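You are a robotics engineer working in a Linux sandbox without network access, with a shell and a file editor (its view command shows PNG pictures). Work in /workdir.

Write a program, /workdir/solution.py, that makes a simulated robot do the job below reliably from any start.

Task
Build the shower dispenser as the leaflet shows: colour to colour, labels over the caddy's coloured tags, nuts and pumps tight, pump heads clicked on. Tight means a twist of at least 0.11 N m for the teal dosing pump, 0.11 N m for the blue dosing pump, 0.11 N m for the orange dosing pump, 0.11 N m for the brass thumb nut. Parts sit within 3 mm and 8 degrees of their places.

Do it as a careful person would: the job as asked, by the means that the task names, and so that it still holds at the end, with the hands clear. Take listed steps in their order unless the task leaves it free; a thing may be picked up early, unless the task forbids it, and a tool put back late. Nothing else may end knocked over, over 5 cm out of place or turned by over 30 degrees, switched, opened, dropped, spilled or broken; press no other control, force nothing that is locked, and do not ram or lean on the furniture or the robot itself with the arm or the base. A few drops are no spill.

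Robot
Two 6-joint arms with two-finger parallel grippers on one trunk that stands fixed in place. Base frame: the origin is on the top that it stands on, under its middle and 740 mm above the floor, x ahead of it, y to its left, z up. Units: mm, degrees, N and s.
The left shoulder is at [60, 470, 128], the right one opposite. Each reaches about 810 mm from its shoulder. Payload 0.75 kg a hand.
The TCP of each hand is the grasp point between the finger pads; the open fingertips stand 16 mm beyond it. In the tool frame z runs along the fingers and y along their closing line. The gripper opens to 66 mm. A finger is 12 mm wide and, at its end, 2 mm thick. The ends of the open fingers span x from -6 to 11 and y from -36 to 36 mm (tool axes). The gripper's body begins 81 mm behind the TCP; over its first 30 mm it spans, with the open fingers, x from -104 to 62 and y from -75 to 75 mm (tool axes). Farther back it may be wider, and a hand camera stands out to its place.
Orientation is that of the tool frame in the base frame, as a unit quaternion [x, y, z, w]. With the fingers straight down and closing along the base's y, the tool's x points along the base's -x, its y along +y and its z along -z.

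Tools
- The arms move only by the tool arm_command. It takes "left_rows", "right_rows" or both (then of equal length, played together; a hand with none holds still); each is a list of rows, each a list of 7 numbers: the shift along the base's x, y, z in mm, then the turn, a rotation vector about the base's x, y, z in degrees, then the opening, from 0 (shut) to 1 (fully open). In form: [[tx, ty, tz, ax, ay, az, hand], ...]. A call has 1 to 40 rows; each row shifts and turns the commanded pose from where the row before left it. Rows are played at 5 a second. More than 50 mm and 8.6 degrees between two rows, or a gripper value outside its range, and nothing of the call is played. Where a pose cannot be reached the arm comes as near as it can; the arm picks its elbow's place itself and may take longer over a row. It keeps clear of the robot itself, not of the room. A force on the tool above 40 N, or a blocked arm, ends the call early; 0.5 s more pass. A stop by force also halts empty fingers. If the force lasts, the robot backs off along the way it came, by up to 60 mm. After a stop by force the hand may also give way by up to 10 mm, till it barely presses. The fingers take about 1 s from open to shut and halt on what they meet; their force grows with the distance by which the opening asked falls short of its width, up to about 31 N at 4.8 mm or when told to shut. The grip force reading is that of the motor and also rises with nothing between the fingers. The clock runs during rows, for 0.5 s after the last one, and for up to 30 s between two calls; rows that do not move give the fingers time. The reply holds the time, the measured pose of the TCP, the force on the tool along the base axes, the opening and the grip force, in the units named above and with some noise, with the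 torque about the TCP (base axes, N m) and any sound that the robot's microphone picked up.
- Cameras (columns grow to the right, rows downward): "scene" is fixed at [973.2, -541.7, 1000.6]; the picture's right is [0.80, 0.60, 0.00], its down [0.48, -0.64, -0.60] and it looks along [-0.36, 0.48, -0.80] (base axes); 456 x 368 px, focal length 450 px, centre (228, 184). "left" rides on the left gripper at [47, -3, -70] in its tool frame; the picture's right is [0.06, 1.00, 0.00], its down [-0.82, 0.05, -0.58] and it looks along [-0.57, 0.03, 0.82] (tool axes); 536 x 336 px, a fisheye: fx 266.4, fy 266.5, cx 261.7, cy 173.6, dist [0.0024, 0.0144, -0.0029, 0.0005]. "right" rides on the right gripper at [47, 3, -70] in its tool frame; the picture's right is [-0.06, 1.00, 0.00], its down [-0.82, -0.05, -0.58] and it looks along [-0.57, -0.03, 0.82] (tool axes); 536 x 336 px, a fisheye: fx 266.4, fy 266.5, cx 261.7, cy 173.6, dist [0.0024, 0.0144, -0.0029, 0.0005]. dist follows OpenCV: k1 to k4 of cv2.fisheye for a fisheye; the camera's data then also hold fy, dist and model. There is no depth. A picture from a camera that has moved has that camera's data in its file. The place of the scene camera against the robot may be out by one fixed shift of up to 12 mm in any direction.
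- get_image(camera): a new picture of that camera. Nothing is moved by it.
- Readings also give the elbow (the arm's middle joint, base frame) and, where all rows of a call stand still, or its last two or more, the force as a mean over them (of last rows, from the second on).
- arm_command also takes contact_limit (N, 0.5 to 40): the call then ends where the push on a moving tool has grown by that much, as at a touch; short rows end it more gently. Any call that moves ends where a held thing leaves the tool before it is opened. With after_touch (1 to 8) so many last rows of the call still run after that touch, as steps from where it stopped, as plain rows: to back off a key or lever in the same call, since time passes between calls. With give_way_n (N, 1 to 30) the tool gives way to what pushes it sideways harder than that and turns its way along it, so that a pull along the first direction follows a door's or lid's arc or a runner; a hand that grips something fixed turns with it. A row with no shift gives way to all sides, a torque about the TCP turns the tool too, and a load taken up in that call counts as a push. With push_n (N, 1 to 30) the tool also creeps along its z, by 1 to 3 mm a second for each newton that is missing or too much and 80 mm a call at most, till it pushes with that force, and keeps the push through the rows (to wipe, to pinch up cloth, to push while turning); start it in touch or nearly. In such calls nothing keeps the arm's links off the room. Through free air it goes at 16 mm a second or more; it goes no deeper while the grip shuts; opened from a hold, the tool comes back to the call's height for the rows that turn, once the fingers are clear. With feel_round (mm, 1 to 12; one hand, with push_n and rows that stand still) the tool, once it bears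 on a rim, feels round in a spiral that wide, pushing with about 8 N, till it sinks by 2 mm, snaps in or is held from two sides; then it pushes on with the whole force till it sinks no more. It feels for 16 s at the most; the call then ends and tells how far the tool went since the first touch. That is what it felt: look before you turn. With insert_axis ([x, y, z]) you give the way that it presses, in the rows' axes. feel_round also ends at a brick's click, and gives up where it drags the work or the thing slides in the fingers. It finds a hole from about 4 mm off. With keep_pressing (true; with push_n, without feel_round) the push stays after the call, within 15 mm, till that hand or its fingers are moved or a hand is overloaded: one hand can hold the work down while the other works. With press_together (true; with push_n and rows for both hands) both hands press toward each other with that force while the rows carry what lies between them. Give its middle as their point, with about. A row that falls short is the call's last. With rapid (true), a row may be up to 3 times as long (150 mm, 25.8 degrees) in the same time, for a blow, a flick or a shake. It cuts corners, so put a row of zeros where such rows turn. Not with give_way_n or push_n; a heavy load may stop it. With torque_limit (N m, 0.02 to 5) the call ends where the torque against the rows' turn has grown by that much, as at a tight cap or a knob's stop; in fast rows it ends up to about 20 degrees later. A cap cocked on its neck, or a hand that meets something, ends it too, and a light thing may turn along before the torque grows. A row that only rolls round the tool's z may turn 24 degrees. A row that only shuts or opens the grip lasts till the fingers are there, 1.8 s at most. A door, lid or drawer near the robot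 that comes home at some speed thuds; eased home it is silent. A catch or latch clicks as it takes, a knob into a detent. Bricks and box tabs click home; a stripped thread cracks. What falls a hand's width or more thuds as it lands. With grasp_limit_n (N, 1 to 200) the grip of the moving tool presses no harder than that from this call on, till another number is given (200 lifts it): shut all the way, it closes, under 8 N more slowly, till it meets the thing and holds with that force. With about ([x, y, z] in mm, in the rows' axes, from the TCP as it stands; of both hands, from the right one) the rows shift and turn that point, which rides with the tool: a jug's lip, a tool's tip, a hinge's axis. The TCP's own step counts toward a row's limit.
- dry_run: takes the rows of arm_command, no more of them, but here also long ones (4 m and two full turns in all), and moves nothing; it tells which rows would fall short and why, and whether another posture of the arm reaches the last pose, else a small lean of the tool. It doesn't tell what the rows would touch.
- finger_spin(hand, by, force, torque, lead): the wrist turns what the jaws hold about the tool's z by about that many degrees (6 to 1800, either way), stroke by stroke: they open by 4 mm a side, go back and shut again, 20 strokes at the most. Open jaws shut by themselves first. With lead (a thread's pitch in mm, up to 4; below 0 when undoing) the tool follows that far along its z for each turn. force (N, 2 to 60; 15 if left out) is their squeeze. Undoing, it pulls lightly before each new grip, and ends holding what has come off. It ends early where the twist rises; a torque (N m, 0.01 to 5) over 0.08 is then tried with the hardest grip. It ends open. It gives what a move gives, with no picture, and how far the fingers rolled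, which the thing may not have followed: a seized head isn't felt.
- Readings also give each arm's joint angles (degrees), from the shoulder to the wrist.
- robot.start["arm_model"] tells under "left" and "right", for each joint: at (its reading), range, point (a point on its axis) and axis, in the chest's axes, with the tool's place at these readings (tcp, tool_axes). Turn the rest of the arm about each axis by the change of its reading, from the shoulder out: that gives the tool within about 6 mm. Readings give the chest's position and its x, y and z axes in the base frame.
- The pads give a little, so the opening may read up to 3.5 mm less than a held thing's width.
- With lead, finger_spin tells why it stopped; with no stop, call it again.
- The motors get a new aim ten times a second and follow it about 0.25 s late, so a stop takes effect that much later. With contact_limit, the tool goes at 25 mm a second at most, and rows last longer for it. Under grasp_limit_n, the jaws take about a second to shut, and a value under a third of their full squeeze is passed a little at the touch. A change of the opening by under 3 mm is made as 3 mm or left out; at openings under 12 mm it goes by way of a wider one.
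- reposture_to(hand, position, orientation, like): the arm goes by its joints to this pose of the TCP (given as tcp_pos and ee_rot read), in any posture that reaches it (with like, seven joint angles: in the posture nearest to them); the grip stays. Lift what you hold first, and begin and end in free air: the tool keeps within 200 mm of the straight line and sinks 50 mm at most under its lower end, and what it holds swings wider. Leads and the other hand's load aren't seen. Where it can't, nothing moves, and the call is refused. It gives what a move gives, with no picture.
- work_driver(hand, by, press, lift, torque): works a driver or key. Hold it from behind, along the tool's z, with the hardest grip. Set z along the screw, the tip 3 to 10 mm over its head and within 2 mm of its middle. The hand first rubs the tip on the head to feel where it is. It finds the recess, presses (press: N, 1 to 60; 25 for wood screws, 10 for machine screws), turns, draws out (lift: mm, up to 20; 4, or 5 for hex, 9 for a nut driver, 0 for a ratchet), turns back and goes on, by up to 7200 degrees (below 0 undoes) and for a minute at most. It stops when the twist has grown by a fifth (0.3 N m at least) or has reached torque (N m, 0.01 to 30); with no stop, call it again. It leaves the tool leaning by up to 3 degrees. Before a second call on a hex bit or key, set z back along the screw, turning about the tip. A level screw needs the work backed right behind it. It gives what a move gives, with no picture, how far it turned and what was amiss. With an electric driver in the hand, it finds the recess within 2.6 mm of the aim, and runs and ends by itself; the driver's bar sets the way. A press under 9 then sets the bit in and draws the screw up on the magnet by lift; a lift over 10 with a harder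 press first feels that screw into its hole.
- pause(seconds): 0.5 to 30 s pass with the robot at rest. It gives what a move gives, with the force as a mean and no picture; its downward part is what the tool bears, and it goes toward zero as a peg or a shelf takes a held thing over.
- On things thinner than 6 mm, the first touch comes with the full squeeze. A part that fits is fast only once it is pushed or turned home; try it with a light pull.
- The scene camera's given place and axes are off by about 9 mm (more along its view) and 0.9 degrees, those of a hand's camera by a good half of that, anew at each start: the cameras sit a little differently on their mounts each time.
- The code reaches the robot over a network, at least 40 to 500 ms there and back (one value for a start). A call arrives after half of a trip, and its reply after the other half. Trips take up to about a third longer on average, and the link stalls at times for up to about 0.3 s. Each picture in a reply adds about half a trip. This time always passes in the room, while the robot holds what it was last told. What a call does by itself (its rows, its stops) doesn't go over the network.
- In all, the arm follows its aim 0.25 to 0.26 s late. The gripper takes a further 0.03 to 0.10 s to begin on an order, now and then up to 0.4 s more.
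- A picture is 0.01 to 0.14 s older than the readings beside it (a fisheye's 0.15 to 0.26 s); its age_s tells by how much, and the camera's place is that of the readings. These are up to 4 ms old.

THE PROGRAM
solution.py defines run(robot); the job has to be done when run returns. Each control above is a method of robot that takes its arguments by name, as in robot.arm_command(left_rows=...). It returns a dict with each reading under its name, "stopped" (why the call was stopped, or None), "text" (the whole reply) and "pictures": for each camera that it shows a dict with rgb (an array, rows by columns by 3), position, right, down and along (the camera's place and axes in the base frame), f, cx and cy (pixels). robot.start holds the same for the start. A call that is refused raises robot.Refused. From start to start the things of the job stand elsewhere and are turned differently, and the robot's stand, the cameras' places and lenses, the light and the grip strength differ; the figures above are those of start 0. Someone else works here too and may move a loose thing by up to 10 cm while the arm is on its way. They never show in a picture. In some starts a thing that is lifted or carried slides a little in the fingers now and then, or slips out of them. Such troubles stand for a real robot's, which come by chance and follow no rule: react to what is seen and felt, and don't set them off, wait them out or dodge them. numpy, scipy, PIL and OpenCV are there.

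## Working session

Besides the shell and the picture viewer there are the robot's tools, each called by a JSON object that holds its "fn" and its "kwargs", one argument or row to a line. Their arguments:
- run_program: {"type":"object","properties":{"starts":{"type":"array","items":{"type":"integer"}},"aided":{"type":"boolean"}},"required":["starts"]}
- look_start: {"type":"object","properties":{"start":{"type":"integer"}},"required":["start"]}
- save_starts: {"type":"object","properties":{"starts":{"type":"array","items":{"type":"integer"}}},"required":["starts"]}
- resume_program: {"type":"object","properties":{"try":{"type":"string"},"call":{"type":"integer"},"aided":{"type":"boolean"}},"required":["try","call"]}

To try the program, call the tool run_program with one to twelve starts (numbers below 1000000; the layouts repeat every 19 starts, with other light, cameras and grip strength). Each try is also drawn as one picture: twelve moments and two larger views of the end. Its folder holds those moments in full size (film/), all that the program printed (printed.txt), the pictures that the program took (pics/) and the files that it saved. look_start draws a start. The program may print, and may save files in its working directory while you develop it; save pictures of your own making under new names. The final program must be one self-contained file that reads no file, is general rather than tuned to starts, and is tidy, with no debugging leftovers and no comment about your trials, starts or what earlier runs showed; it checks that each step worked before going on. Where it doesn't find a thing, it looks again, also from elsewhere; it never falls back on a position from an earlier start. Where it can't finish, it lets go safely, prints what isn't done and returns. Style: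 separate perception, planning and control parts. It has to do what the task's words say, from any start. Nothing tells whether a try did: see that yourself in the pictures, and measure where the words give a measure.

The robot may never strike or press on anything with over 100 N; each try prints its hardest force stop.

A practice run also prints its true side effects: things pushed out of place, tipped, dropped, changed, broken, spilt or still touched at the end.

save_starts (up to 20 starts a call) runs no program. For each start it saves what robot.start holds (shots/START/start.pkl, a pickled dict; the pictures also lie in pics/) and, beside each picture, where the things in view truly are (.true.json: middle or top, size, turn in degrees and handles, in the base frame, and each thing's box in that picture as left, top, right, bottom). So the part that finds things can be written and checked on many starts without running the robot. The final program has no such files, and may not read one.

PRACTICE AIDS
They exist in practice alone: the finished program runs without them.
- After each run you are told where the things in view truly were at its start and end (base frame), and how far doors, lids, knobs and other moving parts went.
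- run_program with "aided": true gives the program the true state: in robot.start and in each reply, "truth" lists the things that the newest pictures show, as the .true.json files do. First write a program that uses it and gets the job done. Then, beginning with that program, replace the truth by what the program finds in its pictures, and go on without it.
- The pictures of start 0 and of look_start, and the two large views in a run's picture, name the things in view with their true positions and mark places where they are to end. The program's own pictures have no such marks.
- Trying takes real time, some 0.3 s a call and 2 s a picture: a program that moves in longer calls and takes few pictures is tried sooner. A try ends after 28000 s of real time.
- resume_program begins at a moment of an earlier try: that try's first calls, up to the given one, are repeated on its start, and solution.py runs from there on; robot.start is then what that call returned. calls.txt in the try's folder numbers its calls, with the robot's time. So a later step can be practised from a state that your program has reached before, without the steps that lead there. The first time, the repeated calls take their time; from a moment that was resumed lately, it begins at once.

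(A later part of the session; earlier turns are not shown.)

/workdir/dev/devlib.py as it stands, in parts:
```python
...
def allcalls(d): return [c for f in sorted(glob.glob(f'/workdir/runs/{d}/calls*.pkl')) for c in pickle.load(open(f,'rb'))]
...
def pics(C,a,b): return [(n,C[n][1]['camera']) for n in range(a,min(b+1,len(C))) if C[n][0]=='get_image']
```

```bash
cd /workdir/dev; cat eyes.py geo.py
```

```text
from calib import *
# ======================================================================================
# Perception: finding things
# ======================================================================================

CELL = 4.0
TABLE = np.stack(np.meshgrid(np.arange(200, 800, CELL), np.arange(-720, 720, CELL), indexing="ij"), -1)


def in_the_way(view, others, point, radius):
    """Those of the placed shapes that may hide something within radius of the point, in the camera's frame."""
    back = inv(view.camera)
    ray, near = apply(back, point), []
    for shape, T in others:
        middle = apply(back @ T, shape.middle)
        if length(middle - ray * np.clip(middle @ ray / (ray @ ray), 0, 1)) < shape.radius + radius:
            near.append((shape, back @ T))
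    return near


def in_plain_sight(view, points, others):
    seen = view.sees(view.pixels_of(points))
    local = apply(inv(view.camera), points)
    for shape, T in in_the_way(view, others, points.mean(0), np.ptp(points, axis=0).max()):
        seen &= ~shape.hides(inv(T)[:3, 3], apply(inv(T), local))
    return seen


def best_views(views, point, radius, others, count):
    """The views that show most of what lies round a point, and show it largest."""
    points = point + radius * np.array([(0, 0, 0), X, -X, Y, -Y, 0.5 * Z])
    worth = [in_plain_sight(v, points, others).mean() ** 2 * v.focal[0] / (length(v.camera[:3, 3] - point) + 150)
             for v in views]
    return [views[k] for k in np.argsort(worth)[::-1][:count] if worth[k] > 0]


def search(views, shape, poses, shifts, step, others):
    """The best of the poses, each moved by each shift, with its agreement with the pictures (up to 1)."""
    total, count = np.zeros((2, len(poses), len(shifts)))
    for view in views:
        back = inv(view.camera)
        hiding = in_the_way(view, others, apply(poses[0], shape.middle), shape.radius)
        for k, T in enumerate(poses):
            t, c = match_shifts(view, shape, back @ T, shifts @ back[:3, :3].T, step, hiding)
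            total[k] += t
            count[k] += c
    scores = total / (count + 0.25)
    k, j = np.unravel_index(scores.argmax(), scores.shape)
    return shifted(poses[k], shifts[j]), scores[k, j]


def level_shifts(reach, step):
    return np.array([(a, b, 0) for a in grid(reach, step) for b in grid(reach, step)])


def turn_step(shape, step):
    return math.degrees(1.5 * step / shape.radius)


def turned(T, yaw, pivot):
    """A pose turned about the upright through a point of its own."""
    return pose(rz(yaw) @ T[:3, :3], apply(T, pivot)) @ pose(p=-pivot)


def narrow(views, shape, T, reach, turn, others):
    """Searches round a pose on the level, in ever finer steps."""
    step = max(reach / 6, 1.5)
    while True:
        poses = [turned(T, yaw, shape.middle) for yaw in grid(turn, turn_step(shape, step))]
        T, score = search(views, shape, poses, level_shifts(reach, step), step, others)
        if step <= 2.5:
            return T, score
        reach, turn, step = 1.2 * step, min(turn, turn_step(shape, step)), step / 2.5


def sightings(views, shape, T, sigma, slack, others, good=0.45):
    """Fits the shape, which is within slack of the pose T, to each picture that shows enough of it."""
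    found = []
    for view in views:
        middle = apply(T, shape.middle)
        spread = np.clip(slack * view.focal[0] / length(view.camera[:3, 3] - middle), 1.5, 7)
        seen = sight(view, shape, inv(view.camera) @ T, sigma, spread, in_the_way(view, others, middle, shape.radius))
        if seen and seen.quality > good and seen.count >= 20:
            found.append(seen)
    return found


def rest_sigma(kind, T):
    """How far a resting thing's pose may be from a guess, as a twist in its own frame."""
    if not upright(T) or kind is BAR:
        return np.r_[np.abs(T[:3, :3].T) @ (5, 5, 2), (3, 1, 3) if kind is BAR else (6, 6, 1)]
    return np.array([5, 5, 0.7, 0.3, 0.3, 6 if kind.period else 0.1])


def open_table(view, others, height):
    """Where over the table, at that height, none of the placed shapes stands in the camera's way."""
    mask, eye = np.ones(TABLE.shape[:2], np.uint8), view.camera[:3, 3]
    for corners in (apply(T, outline) for shape, T in others for outline in shape.outlines):
        if corners[:, 2].max() > height + 10:
            rays = np.c_[corners[:, :2], corners[:, 2].clip(height, eye[2] - 20)] - eye
            shadow = eye[:2] + rays[:, :2] * (height - eye[2]) / rays[:, 2:]
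            cells = np.round((shadow - TABLE[0, 0]) / CELL).astype(np.int32)
            cv2.fillConvexPoly(mask, cv2.convexHull(cells[:, ::-1].copy()), 0)
    return mask


def spots(views, thing, others):
    """Places on the table that stand out in a part's colour, the most striking first."""
    points = np.dstack([TABLE, np.full(TABLE.shape[:2], thing.kind.rests[0].height + 2.0)]).astype(np.float32)
    size, total, count = thing.kind.bulk / 6, 0.0, 0.0
    for view in views:
        local = apply(inv(view.camera), points).astype(np.float32)
        pixels = view.project(local)
        seen = view.sees(pixels).astype(np.float32)
        level = seen * sample(cv2.GaussianBlur(view.painted(thing.paint), (0, 0), 1), pixels)
        near, wide = (cv2.GaussianBlur(level, (0, 0), s) / (cv2.GaussianBlur(seen, (0, 0), s) + 0.01)
                      for s in (size, 4 * size))
        weight = seen * np.minimum(view.focal[0] / np.linalg.norm(local, axis=2), 1) ** 2
        weight *= open_table(view, others, points[0, 0, 2])
        total, count = total + weight * np.sqrt(np.maximum(near - wide, 0)), count + weight
    score = cv2.GaussianBlur((total / (count + 0.1)).astype(np.float32), (0, 0), 1)
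    peaks = np.argwhere((score == cv2.dilate(score, np.ones((9, 9)))) & (score > 0.15))
    return [points[i, j].astype(float) for i, j in sorted(peaks, key=lambda p: -score[tuple(p)])]


def face_picture(view, T, middle, width, height, others):
    """An upright patch that faces the -y of the pose T, as a view shows it: its colours, where it is in plain sight,
    and the view's pixels to the millimetre across it."""
    points = apply(T, np.stack(np.meshgrid(grid(width / 2, 1.5), [0], grid(height / 2, 1.5)), -1)[0] + middle)
    ray = view.camera[:3, 3] - apply(T, middle)
    facing = -unit(ray) @ T[:3, 1]
    seen = np.zeros(points.shape[:2], bool)
    if facing > 0.15:
        seen = in_plain_sight(view, points.reshape(-1, 3), others).reshape(seen.shape)
    return sample(view.rgb, view.pixels_of(points)), seen, facing * view.focal[0] / length(ray)


def print_evidence(colours, seen, resolution):
    """How strongly a face's picture shows print (above 0) or a plain surface (below 0)."""
    mask = cv2.erode(seen.astype(np.uint8), np.ones((5, 5), np.uint8)).astype(np.float32)
    if mask.mean() < 0.4:
        return 0.0
    fine, coarse = (cv2.GaussianBlur(np.log(colours + 12) * mask[..., None], (0, 0), s)
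                    / (cv2.GaussianBlur(mask, (0, 0), s)[..., None] + 1e-6) for s in (1, 4))
    detail = np.percentile(np.abs(fine - coarse)[mask > 0].max(1), 70)
    return float(np.clip(3 * math.log(detail / 0.055 + 1e-6), -2, 2)) * min(1.0, resolution / 0.3)


class Eyes:
    """Takes pictures, keeps the models of arms and cameras true, and tells the world where things are."""

    def __init__(self, robot, world, arms):
        self.robot, self.world, self.arms = robot, world, arms
        self.scene = SceneModel()
        self.groups = []

    def view(self, picture, arm=None):
        view = View(picture)
        view.model = arm.model if arm else self.scene
        if arm:
            view.joints = (arm.q + joints_near(arm.side, view.given @ inv(arm.model.given_mount), arm.q)) / 2
            view.weight, view.opening = weight_torques(arm.side, view.joints), arm.width
        else:
            view.doubt = (2.0, 0.1)
        self.place(view)
        return view

    def take(self, arm=None):
        time.sleep(0.2)
        name = arm.side if arm else "scene"
        return self.view(self.robot.get_image(camera=name)["pictures"][name], arm)

    def place(self, view):
        """Sets a view's camera by its model, and blanks out the hand's own fingers."""
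        view.camera = view.model.camera(view)
        if view.model is not self.scene:
            view.fingers = finger_shape(round(view.opening, 1))
            view.blank(apply(inv(view.model.mount()), np.array(view.fingers.outlines)))

    def recalibrate(self, views):
        poses = calibrate([arm.model for arm in self.arms] + [self.scene], self.groups)
        self.groups = [(T, sigma, seen) for T, (_, sigma, seen) in zip(poses, self.groups)]
        for view in views:
            self.place(view)
        return poses

    def learn_fingers(self, views):
        """Finds where each hand's camera sits against its fingers."""
        shifts = np.array(list(itertools.product(grid(12, 2), grid(12, 2), grid(15, 3))))
        for arm in self.arms:
            found, guess = [], inv(arm.model.mount())
            for view in (v.unblanked() for v in views if v.model is arm.model and len(found) < 4):
                scores = match_shifts(view, view.fingers, guess, shifts @ guess[:3, :3].T, 2)[0]
                start = guess @ pose(p=shifts[scores.argmax()])
                seen = sight(view, view.fingers, guess, (8, 8, 12, 0.5, 0.5, 0.8), 5, start=start)
                found += [seen] if seen and seen.quality > 0.7 else []
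            self.groups.append((None, np.ones(6), found))
        self.recalibrate(views)

    def learn_arms(self, views):
        """Calibrates arms and cameras on pictures of the caddy, which stands on the table; tells whether enough of them served."""
        caddy, found = self.world.caddy, {}
        self.groups.append(None)
        for reach, view in itertools.product((45, 8), views):
            if best_views([view], caddy.heart(), 60, [], 1):
                T, _ = narrow([view], caddy.shape, caddy.T, reach, reach / 4.5, [])
                seen = sightings([view], caddy.shape, T, (8, 8, 12, 4, 4, 4), 8 if reach > 10 else 3, [], 0.55)
                if seen and seen[0].count > 80:
                    found[id(view)] = seen[0]
                    self.groups[-1] = (caddy.T, np.array([30, 30, 0.1, 0.02, 0.02, 5]), list(found.values()))
                    caddy.T = levelled(self.recalibrate(views)[-1])
        if not found:
            self.groups.pop()
        note("arms", [sum(s.view.model is arm.model and s.misfit < 6 for s in found.values()) for arm in self.arms])  #D
        return all(sum(s.view.model is arm.model and s.misfit < 6 for s in found.values()) >= 2 for arm in self.arms)

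    def learn_from_parts(self, views):
        """Carries the calibration on over the table, with the things that were found there."""
        found = [t for t in self.world.things(self.world.caddy, self.world.leaflet) if t.seen]
        self.groups += [(t.T, rest_sigma(t.kind, t.T) * (3, 3, 1, 1, 1, 1) if upright(t.T) else rest_sigma(t.kind, t.T), t.seen)
                        for t in found]
        for thing, T in zip([self.world.caddy] + found, self.recalibrate(views)[-len(found) - 1:]):
            thing.T = T

    def fit(self, thing, T, views, slack=3.0):
        """Fits a loose thing near the pose T: its pose, the sightings, and how well the pictures bear it out."""
        others, sigma = self.world.placed(thing), rest_sigma(thing.kind, T)
        views = best_views(views, apply(T, thing.kind.heart), thing.kind.bulk, others, 5)
        guess, seen = T, []
        for width in (slack, 1.0):
            seen = sightings(views, thing.shape, T, sigma, width, others)
            T = fuse(guess, sigma, seen)
        proof = search(views[:3], thing.shape, [T], np.zeros((1, 3)), 1.5, others)[1] if seen else 0.0
        return T, seen, proof

    def leads(self, thing, views, seeds, reach):
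        """The best fit of a loose thing round each promising seed, in any way that it can lie."""
        kind, others = thing.kind, self.world.placed(thing)
        step, rough, fits = min(reach / 2.6, 0.25 * kind.bulk + 2.5, 14), [], []
        for seed in seeds:
            heart = apply(self.world.resting(kind, kind.rests[0], seed, 0), kind.heart)
            near = best_views(views, heart, max(reach / 2, kind.bulk), others, 3)
            for rest in kind.rests if near else ():
                headings = np.linspace(0, rest.period, 1 + int(rest.period / turn_step(thing.shape, step)), endpoint=False)
                poses = [self.world.resting(kind, rest, seed, heading) for heading in headings]
                T, score = search(near, thing.shape, poses, level_shifts(reach, step), step, others)
                rough.append((score * rest.odds, T, near, rest))
        rough.sort(key=lambda lead: -lead[0])
        for _, T, near, rest in (lead for lead in rough[:7] if lead[0] > 0.5 * rough[0][0]):
            T, _ = narrow(near, thing.shape, T, 1.2 * step, turn_step(thing.shape, step), others)
            T, seen, proof = self.fit(thing, T, views)
            fits.append((proof * rest.odds, T, seen))
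        return fits

    def find(self, things, views, seeds=None, reach=None):
        """Searches the pictures for loose things, round the seeds or wherever their colours show, and gives each
        place to the thing that fits it best. Things that are not found are left without a pose."""
        fits = []
        for thing in things:
            thing.T, thing.proof = None, 0.0
        for thing in things:
            starts = seeds
            if seeds is None:
                starts = spots(views, thing, self.world.placed())
                starts = [p for p in starts if not self.world.taken(p, 0.4 * thing.kind.bulk)][:7]
                if self.world.bar.seat is not None:
                    starts += [apply(self.world.bar.T, (x, y, 15)) for x in grid(120, 20) for y in (-9, 9)]
            fits += [(*fit, thing) for fit in self.leads(thing, views, starts, reach or 0.9 * thing.kind.bulk)]
        for proof, T, seen, thing in sorted(fits, key=lambda fit: -fit[0]):
            heart = apply(T, thing.kind.heart)
            if thing.T is None and proof > 0.2 and not (thing.kind in PART_KINDS and self.world.taken(heart, 0.4 * thing.kind.bulk)):
                thing.T, thing.seen, thing.proof = T, seen, proof

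    def read_tags(self, views):
        """Turns the caddy's frame so that the tags are on its -y, and notes each colour's socket, if they show."""
        world, options = self.world, []
        for T in (world.caddy.T, world.caddy.T @ pose(rz(180))):
            levels = []
            for x in SOCKETS:
                faces = [face_picture(view, T, TAG + x * X, 34, 8, world.placed(world.caddy)) for view in views]
                colours = np.concatenate([colours[seen] for colours, seen, _ in faces])
                weights = np.concatenate([np.full(seen.sum(), resolution ** 2) for _, seen, resolution in faces])
                levels.append({c: paintness(c, colours) @ weights / (weights.sum() + 5) for c in COLOURS})
            options += [([level[c] for level, c in zip(levels, order)], T, order) for order in itertools.permutations(COLOURS)]
        options.sort(key=lambda option: -sum(option[0]))
        levels, T, order = options[0]
        if min(levels) > 0.12 and sum(levels) - sum(options[1][0]) > 0.3:
            world.caddy.T, world.socket = T, dict(zip(order, SOCKETS))

    def label_evidence(self, bottle, T, views):
        others = self.world.placed(bottle)
        return sum(print_evidence(*face_picture(view, T, LABEL, 26, 72, others)) for view in views)

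    def read_label(self, bottle, views):
        """Turns a bottle's frame so that its label is on its -y. Returns the poses of the faces that are in doubt."""
        faces = [bottle.T @ pose(rz(90 * k)) for k in range(4)]
        evidence = np.array([self.label_evidence(bottle, T, views) for T in faces])
        order = np.argsort(-evidence)
        bottle.T = faces[order[0]]
        doubtful = [faces[k] for k in order if evidence[k] > evidence[order[0]] - 1.6]
        return doubtful if len(doubtful) > 1 else []

    def refit(self, thing, shape, guess, sigma, views, reach, turn):
        """The pose of a shape that has moved by no more than reach and turn from a guess, and its proof."""
        others = self.world.placed(thing, *(self.world.fitted() if thing is self.world.caddy else ()))
        T, _ = narrow(views, shape, guess, reach, turn, others)
        guess = guess if reach < 10 else T
        for slack in (2.5, 1.0):
            seen = sightings(views, shape, T, sigma, slack, others)
            T = fuse(guess, sigma, seen)
        self.proof = search(views, shape, [T], np.zeros((1, 3)), 1.5, others)[1] if seen else 0.0  #D
        return T, search(views, shape, [T], np.zeros((1, 3)), 1.5, others)[1] if seen else 0.0

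    def check(self, thing, views, least=0.25, doubt=6.0):
        """Whether a loose thing is still where it was thought to be, and turned within about doubt of that; its pose
        is set to what these views show."""
        turn = math.degrees(8 / thing.shape.radius) if thing.kind.period or not upright(thing.T) else 0
        sigma = np.minimum(rest_sigma(thing.kind, thing.T), np.repeat((NEVER, doubt), 3))
        T, proof = self.refit(thing, thing.shape, thing.T, sigma, views, 8, turn)
        if proof > least:
            thing.T = T
        return proof > least

    def check_fitted(self, part, views):
        """Whether a part is still upright near its place on the caddy; its pose is set to what these views show."""
        T, proof = self.refit(part, part.shape, part.T, (3, 3, 1.5, 0.3, 0.3, 4 if part.kind.period else 0.1), views, 8, 0)
        if proof > 0.25:
            part.T = pose(rz(azimuth(T[:, 0])), T[:3, 3])
        return proof > 0.25

    def check_caddy(self, views, reaches=(8,)):
        """Follows the caddy, with all that is fitted to it, in case it has been shifted; tells whether it shows."""
        world, whole = self.world, self.world.assembly()
        fits = [self.refit(world.caddy, whole, levelled(world.caddy.T), (6, 6, 1.2, 0.2, 0.2, 3), views, reach, reach / 3)
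                for reach in reaches]
        T, proof = max(fits, key=lambda fit: fit[1])
        self.proof = proof  #D
        if proof > 0.22:
            world.put_caddy(T)
        return proof > 0.22

    def anchor(self, views):
        """Sets each view's camera by the caddy in its picture, so that parts can be measured against the caddy."""
        world, whole = self.world, self.world.assembly()
        for view in views:
            for seen in sightings([view], whole, world.caddy.T, (2, 2, 2, 0.4, 0.4, 0.4), 2.5,
                                  world.placed(world.caddy, *world.fitted())):
                view.camera = world.caddy.T @ inv(seen.fitted)

    def measure(self, part, views):
        """The pose of a part that was put on the caddy about as part.T, but may be higher, lower or askew; None if
        it is not there."""
        others, fits = self.world.placed(part), []
        shifts = np.array(list(itertools.product(grid(4.5, 1.5), grid(4.5, 1.5), np.arange(-7.5, 22, 1.5))))
        leans = [ry(4), ry(-4)] if part.kind is BAR else [rot(11 * rz(heading) @ X) for heading in range(0, 360, 45)]
        for turns, odds in (([rz(yaw) for yaw in ((0, -12, 12) if part.kind is HEAD else (0,))], 1.0), (leans, 0.85)):
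            T = guess = search(views, part.shape, [part.T @ pose(R) for R in turns], shifts, 1.5, others)[0]
            sigma = (3, 3, 3, 4, 4, 8 if part.kind.period else 0.1)
            for slack in (2.5, 1.0):
                seen = sightings(views, part.shape, T, sigma, slack, others)
                T = fuse(guess, sigma, seen)
            fits += [(odds * search(views, part.shape, [T], np.zeros((1, 3)), 1.5, others)[1], T)] if seen else []
        proof, T = max(fits + [(0.22, None)], key=lambda fit: fit[0])
        self.proof = proof  #D
        return T

    def check_load(self, arm, view, trust=1.0):
        """Whether the hand's camera sees its load. arm.grip is set to how the load lies in the fingers, unless the old
        one, with that much trust, fits as well. A tilt hardly shows, so a part that stood upright is taken to have
        kept its attitude unless it has plainly slid."""
        part, tool, bare = arm.load, inv(arm.model.mount()), view.unblanked()
        fingers, pads = [(view.fingers, tool)], pose(p=(PAD_MIDDLE, 0, 5))

        def scores(T, shifts):
            total, count = match_shifts(bare, part.shape, T, shifts, 1.5, fingers)
            return total / (count + 0.1)

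        def fitted(grip, reach, swing, pitch):
            sigma = spread_about(inv(grip) @ pads, (4, 0.5, 4, 0.25, pitch, 1.5 if pitch > 1 else 0.25))
            sigma += np.diag([0, 0, 0, 0, 0, 1.5 ** 2])
            shifts = np.array([(a, 0, b) for a in grid(reach, 1.5) for b in grid(reach, 1.5)]) @ tool[:3, :3].T
            poses = [tool @ pads @ pose(ry(a)) @ inv(pads) @ grip for a in grid(swing, turn_step(part.shape, 2))]
            rough = np.array([scores(T, shifts) for T in poses])
            k, j = np.unravel_index(rough.argmax(), rough.shape)
            start = shifted(poses[k], shifts[j])
            seen = sight(bare, part.shape, start if reach > 10 else tool @ grip, sigma, 5, fingers, start)
            if seen is None:
                return 0.0, None
            return scores(seen.fitted, np.zeros((1, 3)))[0] * min(1.0, seen.quality / 0.6), inv(tool) @ seen.fitted

        proof, grip = fitted(arm.taken.grip, 4.5, *((0, 0.25) if arm.taken.level else (6, 6)))
        kept = trust * scores(tool @ arm.grip, np.zeros((1, 3)))[0]
        self.proof = (proof, kept)  #D
        if max(proof, kept) < 0.5:
            slid, elsewhere = fitted(arm.taken.grip, 15, 36, 6)
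            self.proof += (slid,)  #D
            if 0.68 * slid > max(proof, kept, 0.18):
                proof, grip, arm.taken = slid, elsewhere, arm.taken._replace(grip=elsewhere, level=False)
                note("SLID", self.proof)  #D
        if proof > max(kept, 0.18):
            arm.grip = grip
        part.T = arm.tool() @ arm.grip
        return max(proof, kept) > 0.18
import collections
import copy
import functools
import itertools
import math
import time

import cv2
import numpy as np
from scipy.spatial.transform import Rotation


class Setback(Exception):
    """A step did not go as planned; lost is the thing, if any, that has to be looked for anew."""

    def __init__(self, message, lost=None):
        super().__init__(message)
        self.lost = lost


# ======================================================================================
# Geometry (mm, degrees; a pose is a 4 x 4 matrix)
# ======================================================================================

X, Y, Z = np.eye(3)
NEVER = math.inf


def length(v):
    return float(np.linalg.norm(v))


def unit(v):
    return np.asarray(v, float) / max(length(v), 1e-12)


def wrap(angle, period=360.0):
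    return (angle + period / 2) % period - period / 2


def azimuth(v):
    return math.degrees(math.atan2(v[1], v[0]))


def angle_between(a, b):
    return math.degrees(math.atan2(length(np.cross(a, b)), float(np.dot(a, b))))


def rot(vector):
    return cv2.Rodrigues(np.radians(np.asarray(vector, float)))[0]


def rotvec(R):
    return np.degrees(Rotation.from_matrix(R).as_rotvec())


def rx(a):
    c, s = math.cos(math.radians(a)), math.sin(math.radians(a))
    return np.array([[1, 0, 0], [0, c, -s], [0, s, c]])


def ry(a):
    c, s = math.cos(math.radians(a)), math.sin(math.radians(a))
    return np.array([[c, 0, s], [0, 1, 0], [-s, 0, c]])


def rz(a):
    c, s = math.cos(math.radians(a)), math.sin(math.radians(a))
    return np.array([[c, -s, 0], [s, c, 0], [0, 0, 1]])


def pose(R=None, p=(0, 0, 0)):
    T = np.eye(4)
    if R is not None:
        T[:3, :3] = R
    T[:3, 3] = p
    return T


def inv(T):
    return pose(T[:3, :3].T, -T[:3, :3].T @ T[:3, 3])


def apply(T, points):
    return np.asarray(points, float) @ T[:3, :3].T + T[:3, 3]


def shifted(T, step):
    return pose(T[:3, :3], T[:3, 3] + step)


def levelled(T):
    """The upright pose on the table that is nearest to T."""
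    return pose(rz(azimuth(T[:, 0])), (T[0, 3], T[1, 3], 0))


def upright(T):
    return abs(T[2, 2]) > 0.99


def twist(x):
    """The pose that shifts by x[:3] and turns by x[3:]."""
    return pose(rot(x[3:]), x[:3])


def untwist(T):
    return np.r_[T[:3, 3], rotvec(T[:3, :3])]


def step_between(A, B):
    """Shift and turn, along the base axes, that lead from pose A to pose B."""
    return np.r_[B[:3, 3] - A[:3, 3], rotvec(B[:3, :3] @ A[:3, :3].T)]


def stepped(T, step):
    return pose(rot(step[3:]) @ T[:3, :3], T[:3, 3] + step[:3])


def grid(reach, step):
    """Symmetric values from -reach to reach, no more than step apart."""
    n = int(math.ceil(reach / step))
    return np.linspace(-reach, reach, 2 * n + 1)


def spread_about(frame, sigma):
    """Covariance of a twist, where the twists along and about the axes of a frame have these spreads."""
    R, p = frame[:3, :3], frame[:3, 3]
    root = np.block([[R, np.radians(np.cross(p, R.T)).T], [np.zeros((3, 3)), R]]) * sigma
    return root @ root.T


def precision(sigma):
    """Inverse covariance, from a covariance or from six spreads."""
    return np.linalg.inv(sigma) if np.ndim(sigma) == 2 else np.diag(1 / np.square(sigma))
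```

```bash
cd /workdir/dev; cat lg spy.py m_a.py m_c.py devlib.py v2.py tc.py ed.py build.py mk.sh
```

```text
#!/bin/bash
# lg RUN from to
awk -v a=$2 -v b=$3 '/^#/{n=substr($1,2)+0} n>=a&&n<=b' /workdir/runs/$1/log.txt | grep -v " stroke " | cut -c1-${4:-210}
from job import *
cv2.setNumThreads(1)
import pickle, traceback, os
np.set_printoptions(precision=1,suppress=True,linewidth=220)
SPY=[]
def note(*a):
    def f(x):
        if isinstance(x,(float,np.floating)): return f'{x:.2f}'
        if isinstance(x,np.ndarray): return '['+' '.join(f'{v:.1f}' for v in x.ravel())+']'
        if isinstance(x,tuple): return '('+' '.join(f(v) for v in x)+')'
        return str(x)
    if SPY:
        with open('log.txt','a') as o: print(f'#{SPY[0].n()}',*map(f,a),file=o)
    else: print(*map(f,a))
import builtins; builtins.note=note
class Spy:
    """Records every call for offline replay."""
    def __init__(s, robot, base=0): s.robot=robot; s.start=robot.start; s.Refused=robot.Refused; s.calls=[('start',{},robot.start)]; s.base=base; s.job=None; s.snaps={}; SPY[:]=[s]
    def n(s): return s.base+len(s.calls)-1
    def __getattr__(s, name):
        if name.startswith('__'): raise AttributeError(name)
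        def call(**kw):
            r=getattr(s.robot,name)(**kw); s.calls.append((name,kw,r))
            if name=='get_image' and s.job and kw['camera']!='scene': s.snaps[s.n()]=pickle.dumps(state(s.job))
            return r
        return call
    def save(s):
        for k in range(0,len(s.calls),100): pickle.dump(s.calls[k:k+100],open(f'calls_{k//100:02d}.pkl','wb'))
        pickle.dump(s.snaps,open('snaps.pkl','wb'))
    def truth(s,word):
        for _,_,r in s.calls[::-1]:
            T=[t for t in r.get('truth') or [] if word in t['name']]
            if T: return [(t['name'].split()[0],t['centre'],t['yaw'],t['tilt']) for t in T]
def everything(w): return [w.caddy,w.leaflet]+w.trays+w.parts
def state(j):
    w=j.world
    return dict(things=[{k:v for k,v in t.__dict__.items() if k not in ('kind','shape','seen')} for t in everything(w)],socket=w.socket,scene=j.eyes.scene.errors,
        arms=[dict(mount=a.model.given_mount,errors=a.model.errors,slack=a.slack,strain=a.strain,opening=a.opening,grip=a.grip,taken=a.taken and tuple(a.taken),load=a.load and a.load.name,q=a.q,width=a.width) for a in j.arms])
def checkpoint(j,tag):
    pickle.dump(state(j),open(f'ck_{j.robot.n()}.pkl','wb')); note('CHECKPOINT',tag,'t',[c[2]['time'] for c in j.robot.calls if 'time' in c[2]][-1],'cpu',round(time.process_time()))
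def restore(robot,S):
    j=Job.__new__(Job); j.robot=robot; j.world=w=World(); j.views=[]; j.sweeps=0; j.arms=[]
    for t,d in zip(everything(w),S['things']): t.__dict__.update(d); t.fast|=d.get('clicked',False)
    w.socket=S['socket']
    for side,d in zip(SIDES,S['arms']):
        a=Arm.__new__(Arm); a.robot=robot; a.side=side; a.model=ArmModel(side,d['mount']); a.model.errors=d['errors']
        a.strain=d.get('strain',np.zeros(6)); a.taken=Taken(*d['taken']) if d.get('taken') else d['grip'] is not None and Taken(d['grip'],False,d['width']) or None; a.heard=''; a.force=np.zeros(3); a.slack,a.opening,a.grip,a.q,a.width=d['slack'],d['opening'],d['grip'],d['q'],d['width']; a.load=([t for t in everything(w) if t.name==d['load']]+[None])[0]; j.arms.append(a)
    j.eyes=Eyes(robot,w,j.arms); j.eyes.scene.errors=S['scene']
    return j
def begin(robot,ck=None):
    j=Job(Spy(robot)) if ck is None else restore(Spy(robot,ck[1]),pickle.load(open(f'/workdir/runs/{ck[0]}/ck_{ck[1]}.pkl','rb')))
    j.robot.job=j
    return j

def rel(j,word,fresh=True):
    """truth of things in the true caddy frame"""
    if fresh: j.robot.get_image(camera='scene')
    c=j.robot.truth('caddy')[0]; C=pose(rz(c[2]),(c[1][0],c[1][1],0))
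    if C[:3,0]@j.world.caddy.T[:3,0]<0: C=C@pose(rz(180))
    return ' | '.join(f"{n} {apply(inv(C),p).round(1)} yaw {wrap(y-azimuth(C[:,0])):.1f} tilt {t}" for n,p,y,t in j.robot.truth(word) or [] if length(apply(inv(C),p)[:2]/(140,45))<1)+f' || caddy {np.round(c[1][:2],1)} {c[2]}'
builtins.rel=rel

TRUE={'locking bar':'locking bar','first nut':'brass thumb nut','second nut':'brass thumb nut','caddy':'dispenser caddy'}
for c in COLOURS: TRUE.update({c+' bottle':c+' pump bottle',c+' pump':c+' dosing pump',c+' pump head':c+' pump head'})
CENTRE={PUMP:(0,0,-23.8),HEAD:(0,-10.3,9),BOTTLE:(0,0,61),BAR:(0,0,3),NUT:(0,0,8),CADDY:(0,0,64)}
def tru(j,part):
    """true origin of a part in the true caddy frame (as if upright), from the newest truth"""
    if not j.robot.start.get('truth'): return ''
    j.robot.get_image(camera='scene')
    c=j.robot.truth('caddy'); T=j.robot.truth(TRUE[part.name])
    if not c or not T: return '|| ?'
    c=c[0]; C=pose(rz(c[2]),(c[1][0],c[1][1],0))
    if C[:3,0]@j.world.caddy.T[:3,0]<0: C=C@pose(rz(180))
    n,p,y,t=min(T,key=lambda t:length(np.array(t[1])-part.heart()) if part.T is not None else 0)
    l=apply(inv(C),p)
    if length(l[:2]/(140,45))>1: return f'|| true {p} yaw {y} tilt {t}'
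    return f"|| true {(l-CENTRE[part.kind]).round(1)} yaw {wrap(y-azimuth(C[:,0])):.0f} tilt {t} caddy {c[1][:2]} {c[2]}"
builtins.tru=tru; builtins.checkpoint=checkpoint
from spy import *
def run(robot):
    j=begin(robot)
    try:
        try: j.build(); note('DONE')
        except Exception: note(traceback.format_exc()); print(traceback.format_exc()[-400:])
        j.finish()
        if robot.start.get('truth'):
            for p in j.world.parts: note('end',p.name,tru(j,p) if p.T is not None else None)
    finally: j.robot.save()
from spy import *
def run(robot):
    j=begin(robot,('027_start0',767)); w=j.world
    for a in j.arms: a.read(robot.start)
    R=lambda:j.robot.calls[-1][2]
    try:
        h=w.heads[0]; p=w.pumps[0]
        h.T=h.T@pose(rz(-14)); point=h.T[:3,3]+13*Z
        arm=min(j.arms,key=lambda arm:screwing_cost(arm,point))
        Ts=[screwing_pose(point,azimuth(h.T[:,0])+s)@pose(p=-2*X) for s in (90,270)]
        T=min(Ts,key=lambda T:reach_cost(arm,T)); note(arm.side,[reach_cost(arm,T) for T in Ts])
        arm.opening=38; j.travel(arm,arm.model.joints_for(shifted(T,25*Z)))
        before=h.T; j.find_again(h,arm); T=shifted(T,(h.T[:3,3]-before[:3,3])*(1,1,0)); note(step_between(before,h.T))
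        arm.line(T,pace=6); arm.settle(T); arm.set_fingers(0); note('gripped',arm.width,arm.twist,tru(j,h),tru(j,p))
        for angle in (-4,-4,-4,-4,-4,4,4):
            q=arm.q[5]; s=arm.roll(angle,2,torque_limit=0.12); note('roll',angle,s,arm.q[5]-q,arm.twist,arm.heard,tru(j,h),tru(j,p))
        arm.set_fingers(38); j.withdraw(arm); note(tru(j,h),tru(j,p))
    except Exception: note(traceback.format_exc())
    finally: j.robot.save()
import glob,pickle
def allcalls(d): return [c for f in sorted(glob.glob(f'/workdir/runs/{d}/calls*.pkl')) for c in pickle.load(open(f,'rb'))]
from job import *
from crop import load, crop, tile
from PIL import Image, ImageDraw
import pickle, time, glob
np.set_printoptions(precision=2,suppress=True,linewidth=200)
def overlay(view,items,box=None,sc=3,gamma=.8):
    """items: (shape, world pose)"""
    box=box or (0,0,view.width,view.height); items=[(s,inv(view.camera)@T) for s,T in items]
    im=crop(view.rgb*(0.6+0.4*view.usable[...,None]),box,sc,False,gamma); d=ImageDraw.Draw(im)
    for k,(sh,T) in enumerate(items):
        idx,pix,nor=visible_edges(view,sh,T,[o for j,o in enumerate(items) if j!=k])
        if not len(idx): continue
        off,bel=edge_offsets(view,pix,nor,sh.paints[idx],.8)
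        for p,o in zip((pix-box[:2]+.5)*sc,bel): d.rectangle([p[0]-.5,p[1]-.5,p[0]+.5,p[1]+.5],fill='magenta' if o>.4 else 'red')
    return im
def around(view,sh,T,m=10):
    p=view.pixels_of(apply(T,sh.points)); lo=np.clip(p.min(0)-m,0,[view.width-20,view.height-20]); hi=np.maximum(np.minimum(p.max(0)+m,[view.width,view.height]),lo+20)
    return (int(lo[0]),int(lo[1]),int(hi[0]),int(hi[1]))
def zoom(v,sh,T,w=330,h=260,extra=(),m=10):
    b=around(v,sh,T,m); return overlay(v,[(sh,T),*extra],b,min(w/(b[2]-b[0]),h/(b[3]-b[1]),6))
from truthlib import start_truth
class Stub: pass
def rundir(tag): return sorted(glob.glob(f'/workdir/runs/{tag}'))[0]
def load_views(d,upto=None):
    C=pickle.load(open(d+'/calls.pkl','rb')); r=Stub(); r.start=C[0][2]; j=Job(r); V=[]
    for name,kw,rep in C[1:upto]:
        if name=='get_image':
            V.append(j.eyes.view(rep['pictures'][kw['camera']],dict(zip(SIDES,j.arms)).get(kw['camera']))); V[-1].truth=rep.get('truth')
        elif 'left_tcp_pos' in rep:
            for a in j.arms: a.read(rep)
    return j,V
NAMES={'caddy':'dispenser caddy','leaflet':'dispenser leaflet','parts tray':'pump parts tray','bottle tray':'pump bottle tray','locking bar':'locking bar','first nut':'brass thumb nut','second nut':'brass thumb nut'}
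for c in COLOURS: NAMES.update({c+' bottle':c+' pump bottle',c+' pump':c+' dosing pump',c+' pump head':c+' pump head'})
def centre(th):
    k=th.kind; return apply(th.T,{PUMP:(0,0,-23.8),HEAD:(0,-10.3,9),BOTTLE:(0,0,61),BAR:(0,0,3),NUT:(0,0,8),CADDY:(0,0,64),LEAFLET:(0,0,133),PARTS_TRAY:(0,0,49),BOTTLE_TRAY:(0,0,8)}[k])
def error(th,truth):
    c=[t for t in truth if t['name']==NAMES[th.name]]
    if th.T is None or not c: return None
    t=min(c,key=lambda t:length(centre(th)-t['centre'])); per={PUMP:0,NUT:0,BOTTLE:90,BAR:180,BOTTLE_TRAY:180,CADDY:180}.get(th.kind,360)
    return np.r_[centre(th)-t['centre'],wrap(azimuth(th.T[:,0])-t['yaw'],per) if per else 0]
import spy
def replay(d,ck):
    """job restored at checkpoint ck=(run,n); returns j, {call number: view} for the run d that was resumed there"""
    C=allcalls(d); r=Stub(); r.start=C[0][2]
    j=spy.restore(r,pickle.load(open(f'/workdir/runs/{ck[0]}/ck_{ck[1]}.pkl','rb'))); V={}
    base=int(open(f'/workdir/runs/{d}/calls.txt').read().split('\n')[-2].split()[0])-len(C)+1
    for n,(name,kw,rep) in enumerate(C):
        if n and name=='get_image':
            arm=dict(zip(SIDES,j.arms)).get(kw['camera']); v=V[n+base]=j.eyes.view(rep['pictures'][kw['camera']],arm); v.truth=rep.get('truth'); v.arm=arm; v.q=arm and arm.q.copy()
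        elif 'left_tcp_pos' in rep:
            for a in j.arms: a.read(rep)
    return j,V
def raw(v,sc=1,box=None): return crop(v.rgb,box or (0,0,v.width,v.height),sc,False,.8)

def session(d):
    """calls of a whole run, and a function at(n) giving (job restored at the last checkpoint before n, view of picture n)"""
    C=allcalls(d); cks=sorted(int(f.split('_')[-1][:-4]) for f in glob.glob(f'/workdir/runs/{d}/ck_*'))
    S=pickle.load(open(f'/workdir/runs/{d}/snaps.pkl','rb')) if glob.glob(f'/workdir/runs/{d}/snaps.pkl') else {}
    def at(n,j=None):
        r=Stub(); r.start=C[0][2]
        j=j or spy.restore(r,pickle.loads(S[n]) if n in S else pickle.load(open(f'/workdir/runs/{d}/ck_{max(k for k in cks if k<=n)}.pkl','rb')))
        rep=[c[2] for c in C[:n] if 'left_tcp_pos' in c[2]][-1]
        for a in j.arms: a.read(rep)
        name,kw,rep=C[n]; assert name=='get_image',(n,name)
        arm=dict(zip(SIDES,j.arms)).get(kw['camera']); v=j.eyes.view(rep['pictures'][kw['camera']],arm); v.truth=rep.get('truth'); v.arm=arm; v.n=n
        return j,v
    return C,at
def pics(C,a,b): return [(n,C[n][1]['camera']) for n in range(a,min(b+1,len(C))) if C[n][0]=='get_image']
from v1 import *
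show(sys.argv[1],list(map(int,sys.argv[4:])),sc=float(sys.argv[2]),cols=2,over=sys.argv[3]=='1')
import glob,pickle
def allcalls(d): return [c for f in sorted(glob.glob(f'/workdir/runs/{d}/calls*.pkl')) for c in pickle.load(open(f,'rb'))]
import pickle,sys
C=allcalls(sys.argv[1])
a,b=int(sys.argv[2]),int(sys.argv[3]); word=sys.argv[4] if len(sys.argv)>4 else None
for n,(name,kw,r) in list(enumerate(C))[a:b+1]:
    s='left' if 'left_rows' in kw else 'right'
    t=[(t['centre'],t['yaw'],t['tilt']) for t in r.get('truth') or [] if word and word in t['name']]
    if name=='get_image': print(n,'pic',kw['camera'],t)
    else: print(n,s[0],len(kw.get(s+'_rows',[])),r.get(s+'_tcp_pos'),r.get(s+'_force'),r.get(s+'_gripper_width'),(r['stopped'] or '')[:90],[l for l in r['text'].splitlines() if l.startswith('heard')] or '',t)
def sub(f,a,b,n=1):
    s=open(f).read(); assert s.count(a)>=1,(f,a[:60]); open(f,'w').write(s.replace(a,b) if n==0 else s.replace(a,b,n))
def block(f,start,end,new):
    s=open(f).read(); a=s.index(start); b=s.index(end,a+1) if end else len(s); open(f,'w').write(s[:a]+new+s[b:])
import re, sys
out = []
for f in sys.argv[1:]:
    src = open('/workdir/dev/' + f).read()
    names = [g[:-3] for g in sys.argv[1:]]
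    src = '\n'.join(l for l in src.split('\n') if not re.match(r'from (%s) import \*' % '|'.join(names), l))
    out.append(src.strip('\n'))
open('/workdir/solution.py', 'w').write('\n\n\n'.join(out) + '\n')
#!/bin/bash
cd /workdir/dev && python build.py geo.py kin.py shapes.py things.py room.py camera.py calib.py eyes.py plan.py grasp.py control.py job.py "$@" && python -m py_compile /workdir/solution.py
```

```bash
cd /workdir/dev; for r in 23 24 27 35 37 40; do echo == $r; awk '/plan locking bar/{f=1} f{print} /checkpoint.*bar|measured locking bar/{if(f) exit}' ../runs/029_start$r/log.txt | grep -E "plan |lookout|settled|below|SETBACK|measured" | cut -c1-230 | head -24; done
```

```text
== 23
#169 plan locking bar 8 11.37 inf (right 44 [-0.3 0.0 -0.9]) None
#177 plan locking bar 1 5.96 inf (right 44.50 [-0.3 -0.0 -0.9]) None
#181 lookout [-34.6 -20.0 0.0] True [0.1 -1.2 -0.4 0.4 0.4 -0.5] 0.40
#185 settled 1 [0.2 0.6 -2.5 0.3 -0.2 0.0] || true [  1.  -1. 133.] yaw 0 tilt 1 caddy [340.0, 36.0] 91.0
#188 below? [7.9 6.7] 14.50 [-1.3 -0.3 -0.1 -0.3] 2.00 || true [ -0.  -1. 119.] yaw 0 tilt 0 caddy [340.0, 36.0] 91.0
#191 below? [3.4 2.2] 4 [-0.3 0.9 0.4 0.9] 9.80 || true [  1.  -1. 114.] yaw 0 tilt 0 caddy [340.0, 36.0] 91.0
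#202 measured locking bar [0.5 -0.3 108.8 0.5 -0.1 -0.0] 0.41
== 24
#171 plan locking bar 5 12.85 inf (right 44 [0.3 0.0 -0.9]) None
#179 plan locking bar 1 4.56 inf (right 44.50 [0.3 -0.0 -0.9]) None
#183 lookout [-40.0 0.0 0.0] True [0.3 -0.7 0.4 -0.2 0.4 -0.0] 0.37
#187 settled 1 [-0.5 -0.2 -4.5 0.1 -0.1 0.1] || true [  0.   0. 131.] yaw -180 tilt 0 caddy [364.0, 28.0] 90.0
#190 below? [11.8 13.6] 14.50 [-0.3 0.9 0.1 0.9] 1.60 || true [  1.  -1. 124.] yaw -180 tilt 0 caddy [364.0, 28.0] 90.0
#193 below? [0.3 3.5] 4 [-0.3 0.8 -0.3 0.8] 10.20 || true [  1.  -1. 113.] yaw -180 tilt 1 caddy [364.0, 28.0] 90.0
#204 measured locking bar [1.0 -0.2 108.6 0.3 -0.1 -0.1] 0.42
== 27
#164 plan locking bar 11 11.38 inf (right 44 [0.3 -0.0 -0.9]) None
#172 plan locking bar 1 6.32 inf (right 44.30 [0.3 -0.0 -0.9]) None
#176 lookout [-40.0 0.0 25.0] True [-0.5 -1.3 -0.6 0.1 0.2 0.1] 0.38
#183 settled 3 [-0.2 -0.5 -7.7 -0.1 0.2 0.3] || true [ -1.   0. 128.] yaw 0 tilt 1 caddy [353.0, 41.0] 90.0
#186 below? [10.7 10.1] 14.50 [0.8 -0.6 -1.7 -0.6] 1.80 || true [ -1.   0. 121.] yaw 1 tilt 1 caddy [353.0, 41.0] 90.0
#189 below? [2.0 5.0] 4 [1.0 0.4 -1.1 0.3] 6.50 || true [  0.   0. 114.] yaw 0 tilt 1 caddy [353.0, 41.0] 90.0
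#200 measured locking bar [0.8 -1.1 108.7 0.5 0.1 -0.3] 0.45
== 35
#191 plan locking bar 8 11.39 inf (right 44 [0.3 -0.0 -0.9]) None
#199 plan locking bar 1 5.27 inf (right 44.50 [0.3 0.0 -0.9]) None
#203 lookout [-34.6 20.0 0.0] True [-0.9 -0.9 -1.6 0.3 0.2 0.4] 0.29
#209 settled 3 [-0.7 -0.2 -0.5 0.4 0.1 0.2] || true [ -1.   1. 138.] yaw 0 tilt 1 caddy [349.0, 38.0] 90.0
#212 below? [11.9 15.4] 14.50 [1.0 0.9 1.6 0.9] 2.60 || true [  0.  -1. 127.] yaw 0 tilt 1 caddy [349.0, 38.0] 90.0
#215 below? [-2.7 2.9] 4 [1.2 2.3 0.1 2.2] 6.50 || true [  1.   0. 114.] yaw 0 tilt 2 caddy [349.0, 38.0] 90.0
#226 measured locking bar [0.1 0.0 108.3 -0.2 -0.1 -0.1] 0.45
== 37
#170 plan locking bar 6 12.81 inf (right 44 [0.3 0.0 -0.9]) None
#178 plan locking bar 1 2.92 inf (right 44.70 [0.4 -0.0 -0.9]) None
#182 lookout [40.0 0.0 0.0] True [-0.6 -1.5 0.1 -0.2 0.2 -0.8] 0.32
#188 settled 2 [0.0 -0.5 0.6 0.1 -0.3 0.1] || true [ -2.   0. 137.] yaw -180 tilt 0 caddy [335.0, 35.0] 90.0
#191 below? [17.1 21.8] 14.50 [-0.7 0.7 -0.4 0.7] 9.60 || true [  0.   1. 131.] yaw -180 tilt 1 caddy [335.0, 35.0] 90.0
#195 below? [25.3 0.5] 14.50 [-3.3 1.2 -1.5 -0.3] 4.30 || true [  1.   3. 124.] yaw 179 tilt 6 caddy [335.0, 34.0] 90.0
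#198 below? [21.3 1.9] 4 [-2.5 2.0 -0.2 1.0] 14.40 || true [  1.   2. 123.] yaw 179 tilt 7 caddy [335.0, 35.0] 90.0
#202 below? [16.2 -2.2] 4 [-2.5 1.7 -0.1 0.8] 7.20 || true [  0.   2. 119.] yaw 179 tilt 5 caddy [335.0, 35.0] 90.0
#207 lookout [-52.0 -30.0 0.0] True [0.4 2.2 -1.3 0.4 0.2 0.4] 0.39
#213 settled 3 [-0.3 0.5 -3.9 0.1 0.1 -0.4] || true [  1.   0. 131.] yaw -180 tilt 0 caddy [335.0, 35.0] 90.0
#216 below? [18.2 23.9] 14.50 [0.2 3.1 2.5 3.0] 12.90 || true [  4.  -2. 131.] yaw 179 tilt 0 caddy [335.0, 35.0] 90.0
#220 below? [15.1 25.8] 14.50 [3.3 5.2 7.9 4.9] 10.00 || true [  6.  -6. 131.] yaw 179 tilt 0 caddy [335.0, 35.0] 90.0
#225 lookout [52.0 -30.0 0.0] True [-1.0 -0.1 0.2 -0.2 -0.3 0.1] 0.36
#229 settled 1 [-0.0 0.0 -1.5 0.1 0.2 0.2] || true [  0.   2. 134.] yaw -180 tilt 0 caddy [335.0, 35.0] 90.0
#232 below? [21.8 -1.4] 14.50 [-0.3 3.9 0.0 2.7] 3.00 || true [  0.   1. 121.] yaw -180 tilt 5 caddy [335.0, 35.0] 90.0
#235 below? [13.6 -7.6] 4 [0.8 4.5 1.5 3.5] 11.40 || true [  1.   0. 114.] yaw -180 tilt 2 caddy [335.0, 35.0] 90.0
#246 measured locking bar [0.3 -0.9 108.1 0.2 -0.2 -0.1] 0.53
== 40
#197 plan locking bar 12 11.61 inf (right 44 [0.3 -0.0 -0.9]) None
#205 plan locking bar 1 10.51 inf (right 44.50 [0.3 0.0 -0.9]) None
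#209 lookout [-40.0 0.0 0.0] True [0.8 -0.8 -1.2 0.1 0.4 0.1] 0.31
#217 settled 4 [-0.4 0.2 -5.0 0.3 -0.1 -0.2] || true [  1.  -1. 131.] yaw 0 tilt 0 caddy [371.0, 33.0] 90.0
#220 below? [4.7 4.0] 14.50 [-1.4 -1.6 -2.2 -1.6] 0.60 || true [ -1.   1. 116.] yaw 0 tilt 0 caddy [371.0, 33.0] 90.0
#223 below? [3.2 4.9] 4 [0.3 0.4 -0.2 0.4] 10.60 || true [  1.  -1. 115.] yaw 0 tilt 0 caddy [371.0, 33.0] 90.0
#227 below? [1.8 5.9] 4 [1.2 0.8 0.4 0.7] 9.20 || true [  0.  -1. 115.] yaw 0 tilt 0 caddy [372.0, 34.0] 90.0
#238 measured locking bar [0.0 -1.1 108.5 0.1 -0.1 -0.1] 0.40
```

```bash
cd /workdir/dev; cat v1.py; python - <<'E'
from devlib import *
C=allcalls('029_start37'); print(pics(C,170,235))
E
python v2.py 029_start37 1.5 1 180 182 190 207; for r in 30 33; do echo == $r; awk '/plan locking bar/{f=1} f{print}' ../runs/029_start$r/log.txt | grep -E "plan |lookout|settled|below|SETBACK|measured" | cut -c1-200 | head -16; done
```

```text
from devlib import *
import sys
def show(d,ns,sc=1,cols=3,over=True):
    C,at=session(d); ims=[]
    for n in ns:
        j,v=at(n); a=v.arm; it=[]
        if a is not None and a.load is not None and over: it=[(a.load.shape,v.camera@inv(a.model.mount())@a.grip)]
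        if over: it+=[(t.shape,t.T) for t in j.world.things(a and a.load) if t is j.world.caddy or t.kind in PART_KINDS]
        im=overlay(v.unblanked(),it,None,sc); ImageDraw.Draw(im).text((3,3),str(n),fill='yellow'); ims.append(im)
    tile(ims,cols)
if __name__=='__main__': show(sys.argv[1],list(map(int,sys.argv[2:])),cols=2)
[(170, 'left'), (173, 'right'), (178, 'right'), (180, 'right'), (182, 'right'), (188, 'scene'), (190, 'right'), (191, 'scene'), (194, 'right'), (195, 'scene'), (197, 'right'), (198, 'scene'), (201, 'right'), (202, 'scene'), (205, 'right'), (207, 'right'), (213, 'scene'), (215, 'right'), (216, 'scene'), (219, 'right'), (220, 'scene'), (223, 'right'), (225, 'right'), (229, 'scene'), (231, 'right'), (232, 'scene'), (234, 'right'), (235, 'scene')]
== 30
#158 plan locking bar 7 12.81 inf (right 44 [0.3 0.0 -0.9]) None
#166 plan locking bar 1 8.47 inf (right 44.50 [0.3 -0.0 -0.9]) None
#170 lookout [-40.0 0.0 0.0] True [-0.1 -1.2 -0.5 0.1 0.2 0.0] 0.39
#175 settled 2 [-0.1 -0.1 -2.7 -0.1 0.2 0.2] || true [ -1.   0. 133.] yaw -180 tilt 0 caddy [346.0, 31.0] 90.0
#178 below? [25.8 -1.0] 14.50 [1.5 3.4 0.9 1.9] 6.60 || true [  1.  -1. 123.] yaw -180 tilt 6 caddy [346.0, 31.0] 90.0
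#181 below? [24.6 0.1] 4 [2.1 3.3 0.7 2.0] 16.50 || true [  1.  -2. 123.] yaw -180 tilt 6 caddy [346.0, 31.0] 90.0
#185 below? [22.7 1.7] 4 [3.2 6.3 1.5 5.4] 11.30 || true [  1.  -1. 123.] yaw -180 tilt 7 caddy [347.0, 34.0] 90.0
#190 lookout [-52.0 -30.0 0.0] True [1.2 3.8 0.1 -0.1 0.2 -0.2] 0.43
#198 settled 5 [-0.2 0.3 -1.7 0.5 0.5 -0.2] || true [  1.  -1. 134.] yaw -179 tilt 1 caddy [347.0, 34.0] 89.0
#201 below? [6.4 7.3] 14.50 [-1.0 -1.0 -1.2 -1.0] 2.10 || true [ -1.  -0. 118.] yaw -179 tilt 1 caddy [347.0, 34.0] 89.0
#204 below? [2.8 7.1] 4 [-0.6 0.5 0.5 0.4] 10.50 || true [  1.  -1. 116.] yaw -180 tilt 1 caddy [347.0, 34.0] 90.0
#208 below? [0.5 7.7] 4 [-0.1 1.2 0.2 1.1] 8.20 || true [  0.   0. 115.] yaw -179 tilt 1 caddy [348.0, 35.0] 89.0
#213 lookout [40.0 0.0 0.0] True [-0.2 1.0 -0.6 -0.2 -0.2 -1.8] 0.31
#217 settled 1 [-0.3 0.2 0.9 -0.4 -0.1 -0.1] || true [ -0.   2. 136.] yaw 179 tilt 2 caddy [348.0, 35.0] 89.0
#220 below? [18.6 23.1] 14.50 [-0.0 3.1 -2.0 3.1] 9.90 || true [  4.    2.1 131. ] yaw 179 tilt 1 caddy [348.0, 35.0] 89.0
#224 below? [15.9 26.2] 14.50 [-0.2 7.0 -3.8 6.9] 10.20 || true [  7.9   3.1 131. ] yaw -180 tilt 2 caddy [348.0, 35.0] 89.0
== 33
#193 plan locking bar 5 12.85 inf (right 44 [0.3 0.0 -0.9]) None
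#204 plan locking bar 1 10.12 inf (right 44.50 [0.3 0.0 -0.9]) None
#208 lookout [40.0 0.0 0.0] True [-1.5 -1.5 -1.0 -0.2 0.1 0.3] 0.38
#212 settled 1 [-0.4 -0.2 -3.0 0.0 0.3 0.2] || true [ -0.   1. 132.] yaw -179 tilt 0 caddy [341.0, 30.0] 89.0
#215 below? [-0.5 26.8] 14.50 [-0.6 1.3 -2.3 -0.2] 6.20 || true [ -0.   2. 124.] yaw -179 tilt 7 caddy [341.0, 30.0] 89.0
#218 below? [-4.5 28.5] 4 [1.6 2.3 0.9 0.1] 17.70 || true [  0.  -0. 123.] yaw -180 tilt 7 caddy [341.0, 30.0] 89.0
#222 below? [-1.1 11.7] 4 [0.4 0.8 1.1 0.5] 9.60 || true [  0.  -0. 116.] yaw -180 tilt 4 caddy [341.0, 30.0] 89.0
#227 lookout [-52.0 -30.0 0.0] True [0.3 0.9 0.4 -0.0 0.1 -0.3] 0.38
#231 settled 0 [0.3 0.0 -0.3 0.1 -0.1 0.0] || true [  1.   0. 136.] yaw -180 tilt 1 caddy [341.0, 30.0] 89.0
#234 below? [17.3 23.0] 14.50 [2.3 1.3 3.1 1.3] 12.30 || true [  2.  -2. 132.] yaw -180 tilt 1 caddy [341.0, 30.0] 89.0
#238 below? [13.5 25.6] 14.50 [2.0 6.4 2.1 6.2] 9.10 || true [  7.   -1.9 131. ] yaw -179 tilt 0 caddy [341.0, 30.0] 89.0
#243 lookout [-40.0 0.0 0.0] True [0.3 -0.7 -0.1 0.2 -0.1 -0.1] 0.39
#246 settled 0 [0.1 0.6 0.7 0.2 -0.5 -0.2] || true [ -1.   1. 137.] yaw -180 tilt 1 caddy [341.0, 30.0] 89.0
#249 below? [6.9 7.7] 14.50 [-0.7 -0.5 -0.8 -0.5] 2.30 || true [ -1.   1. 118.] yaw -180 tilt 1 caddy [341.0, 30.0] 89.0
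#252 below? [3.7 9.2] 4 [1.3 1.6 0.8 1.5] 12.10 || true [  1.  -1. 117.] yaw -180 tilt 2 caddy [341.0, 30.0] 89.0
#256 below? [1.2 11.1] 4 [2.8 3.2 2.2 3.0] 8.00 || true [  0.  -1. 117.] yaw -180 tilt 2 caddy [342.0, 32.0] 89.0
```

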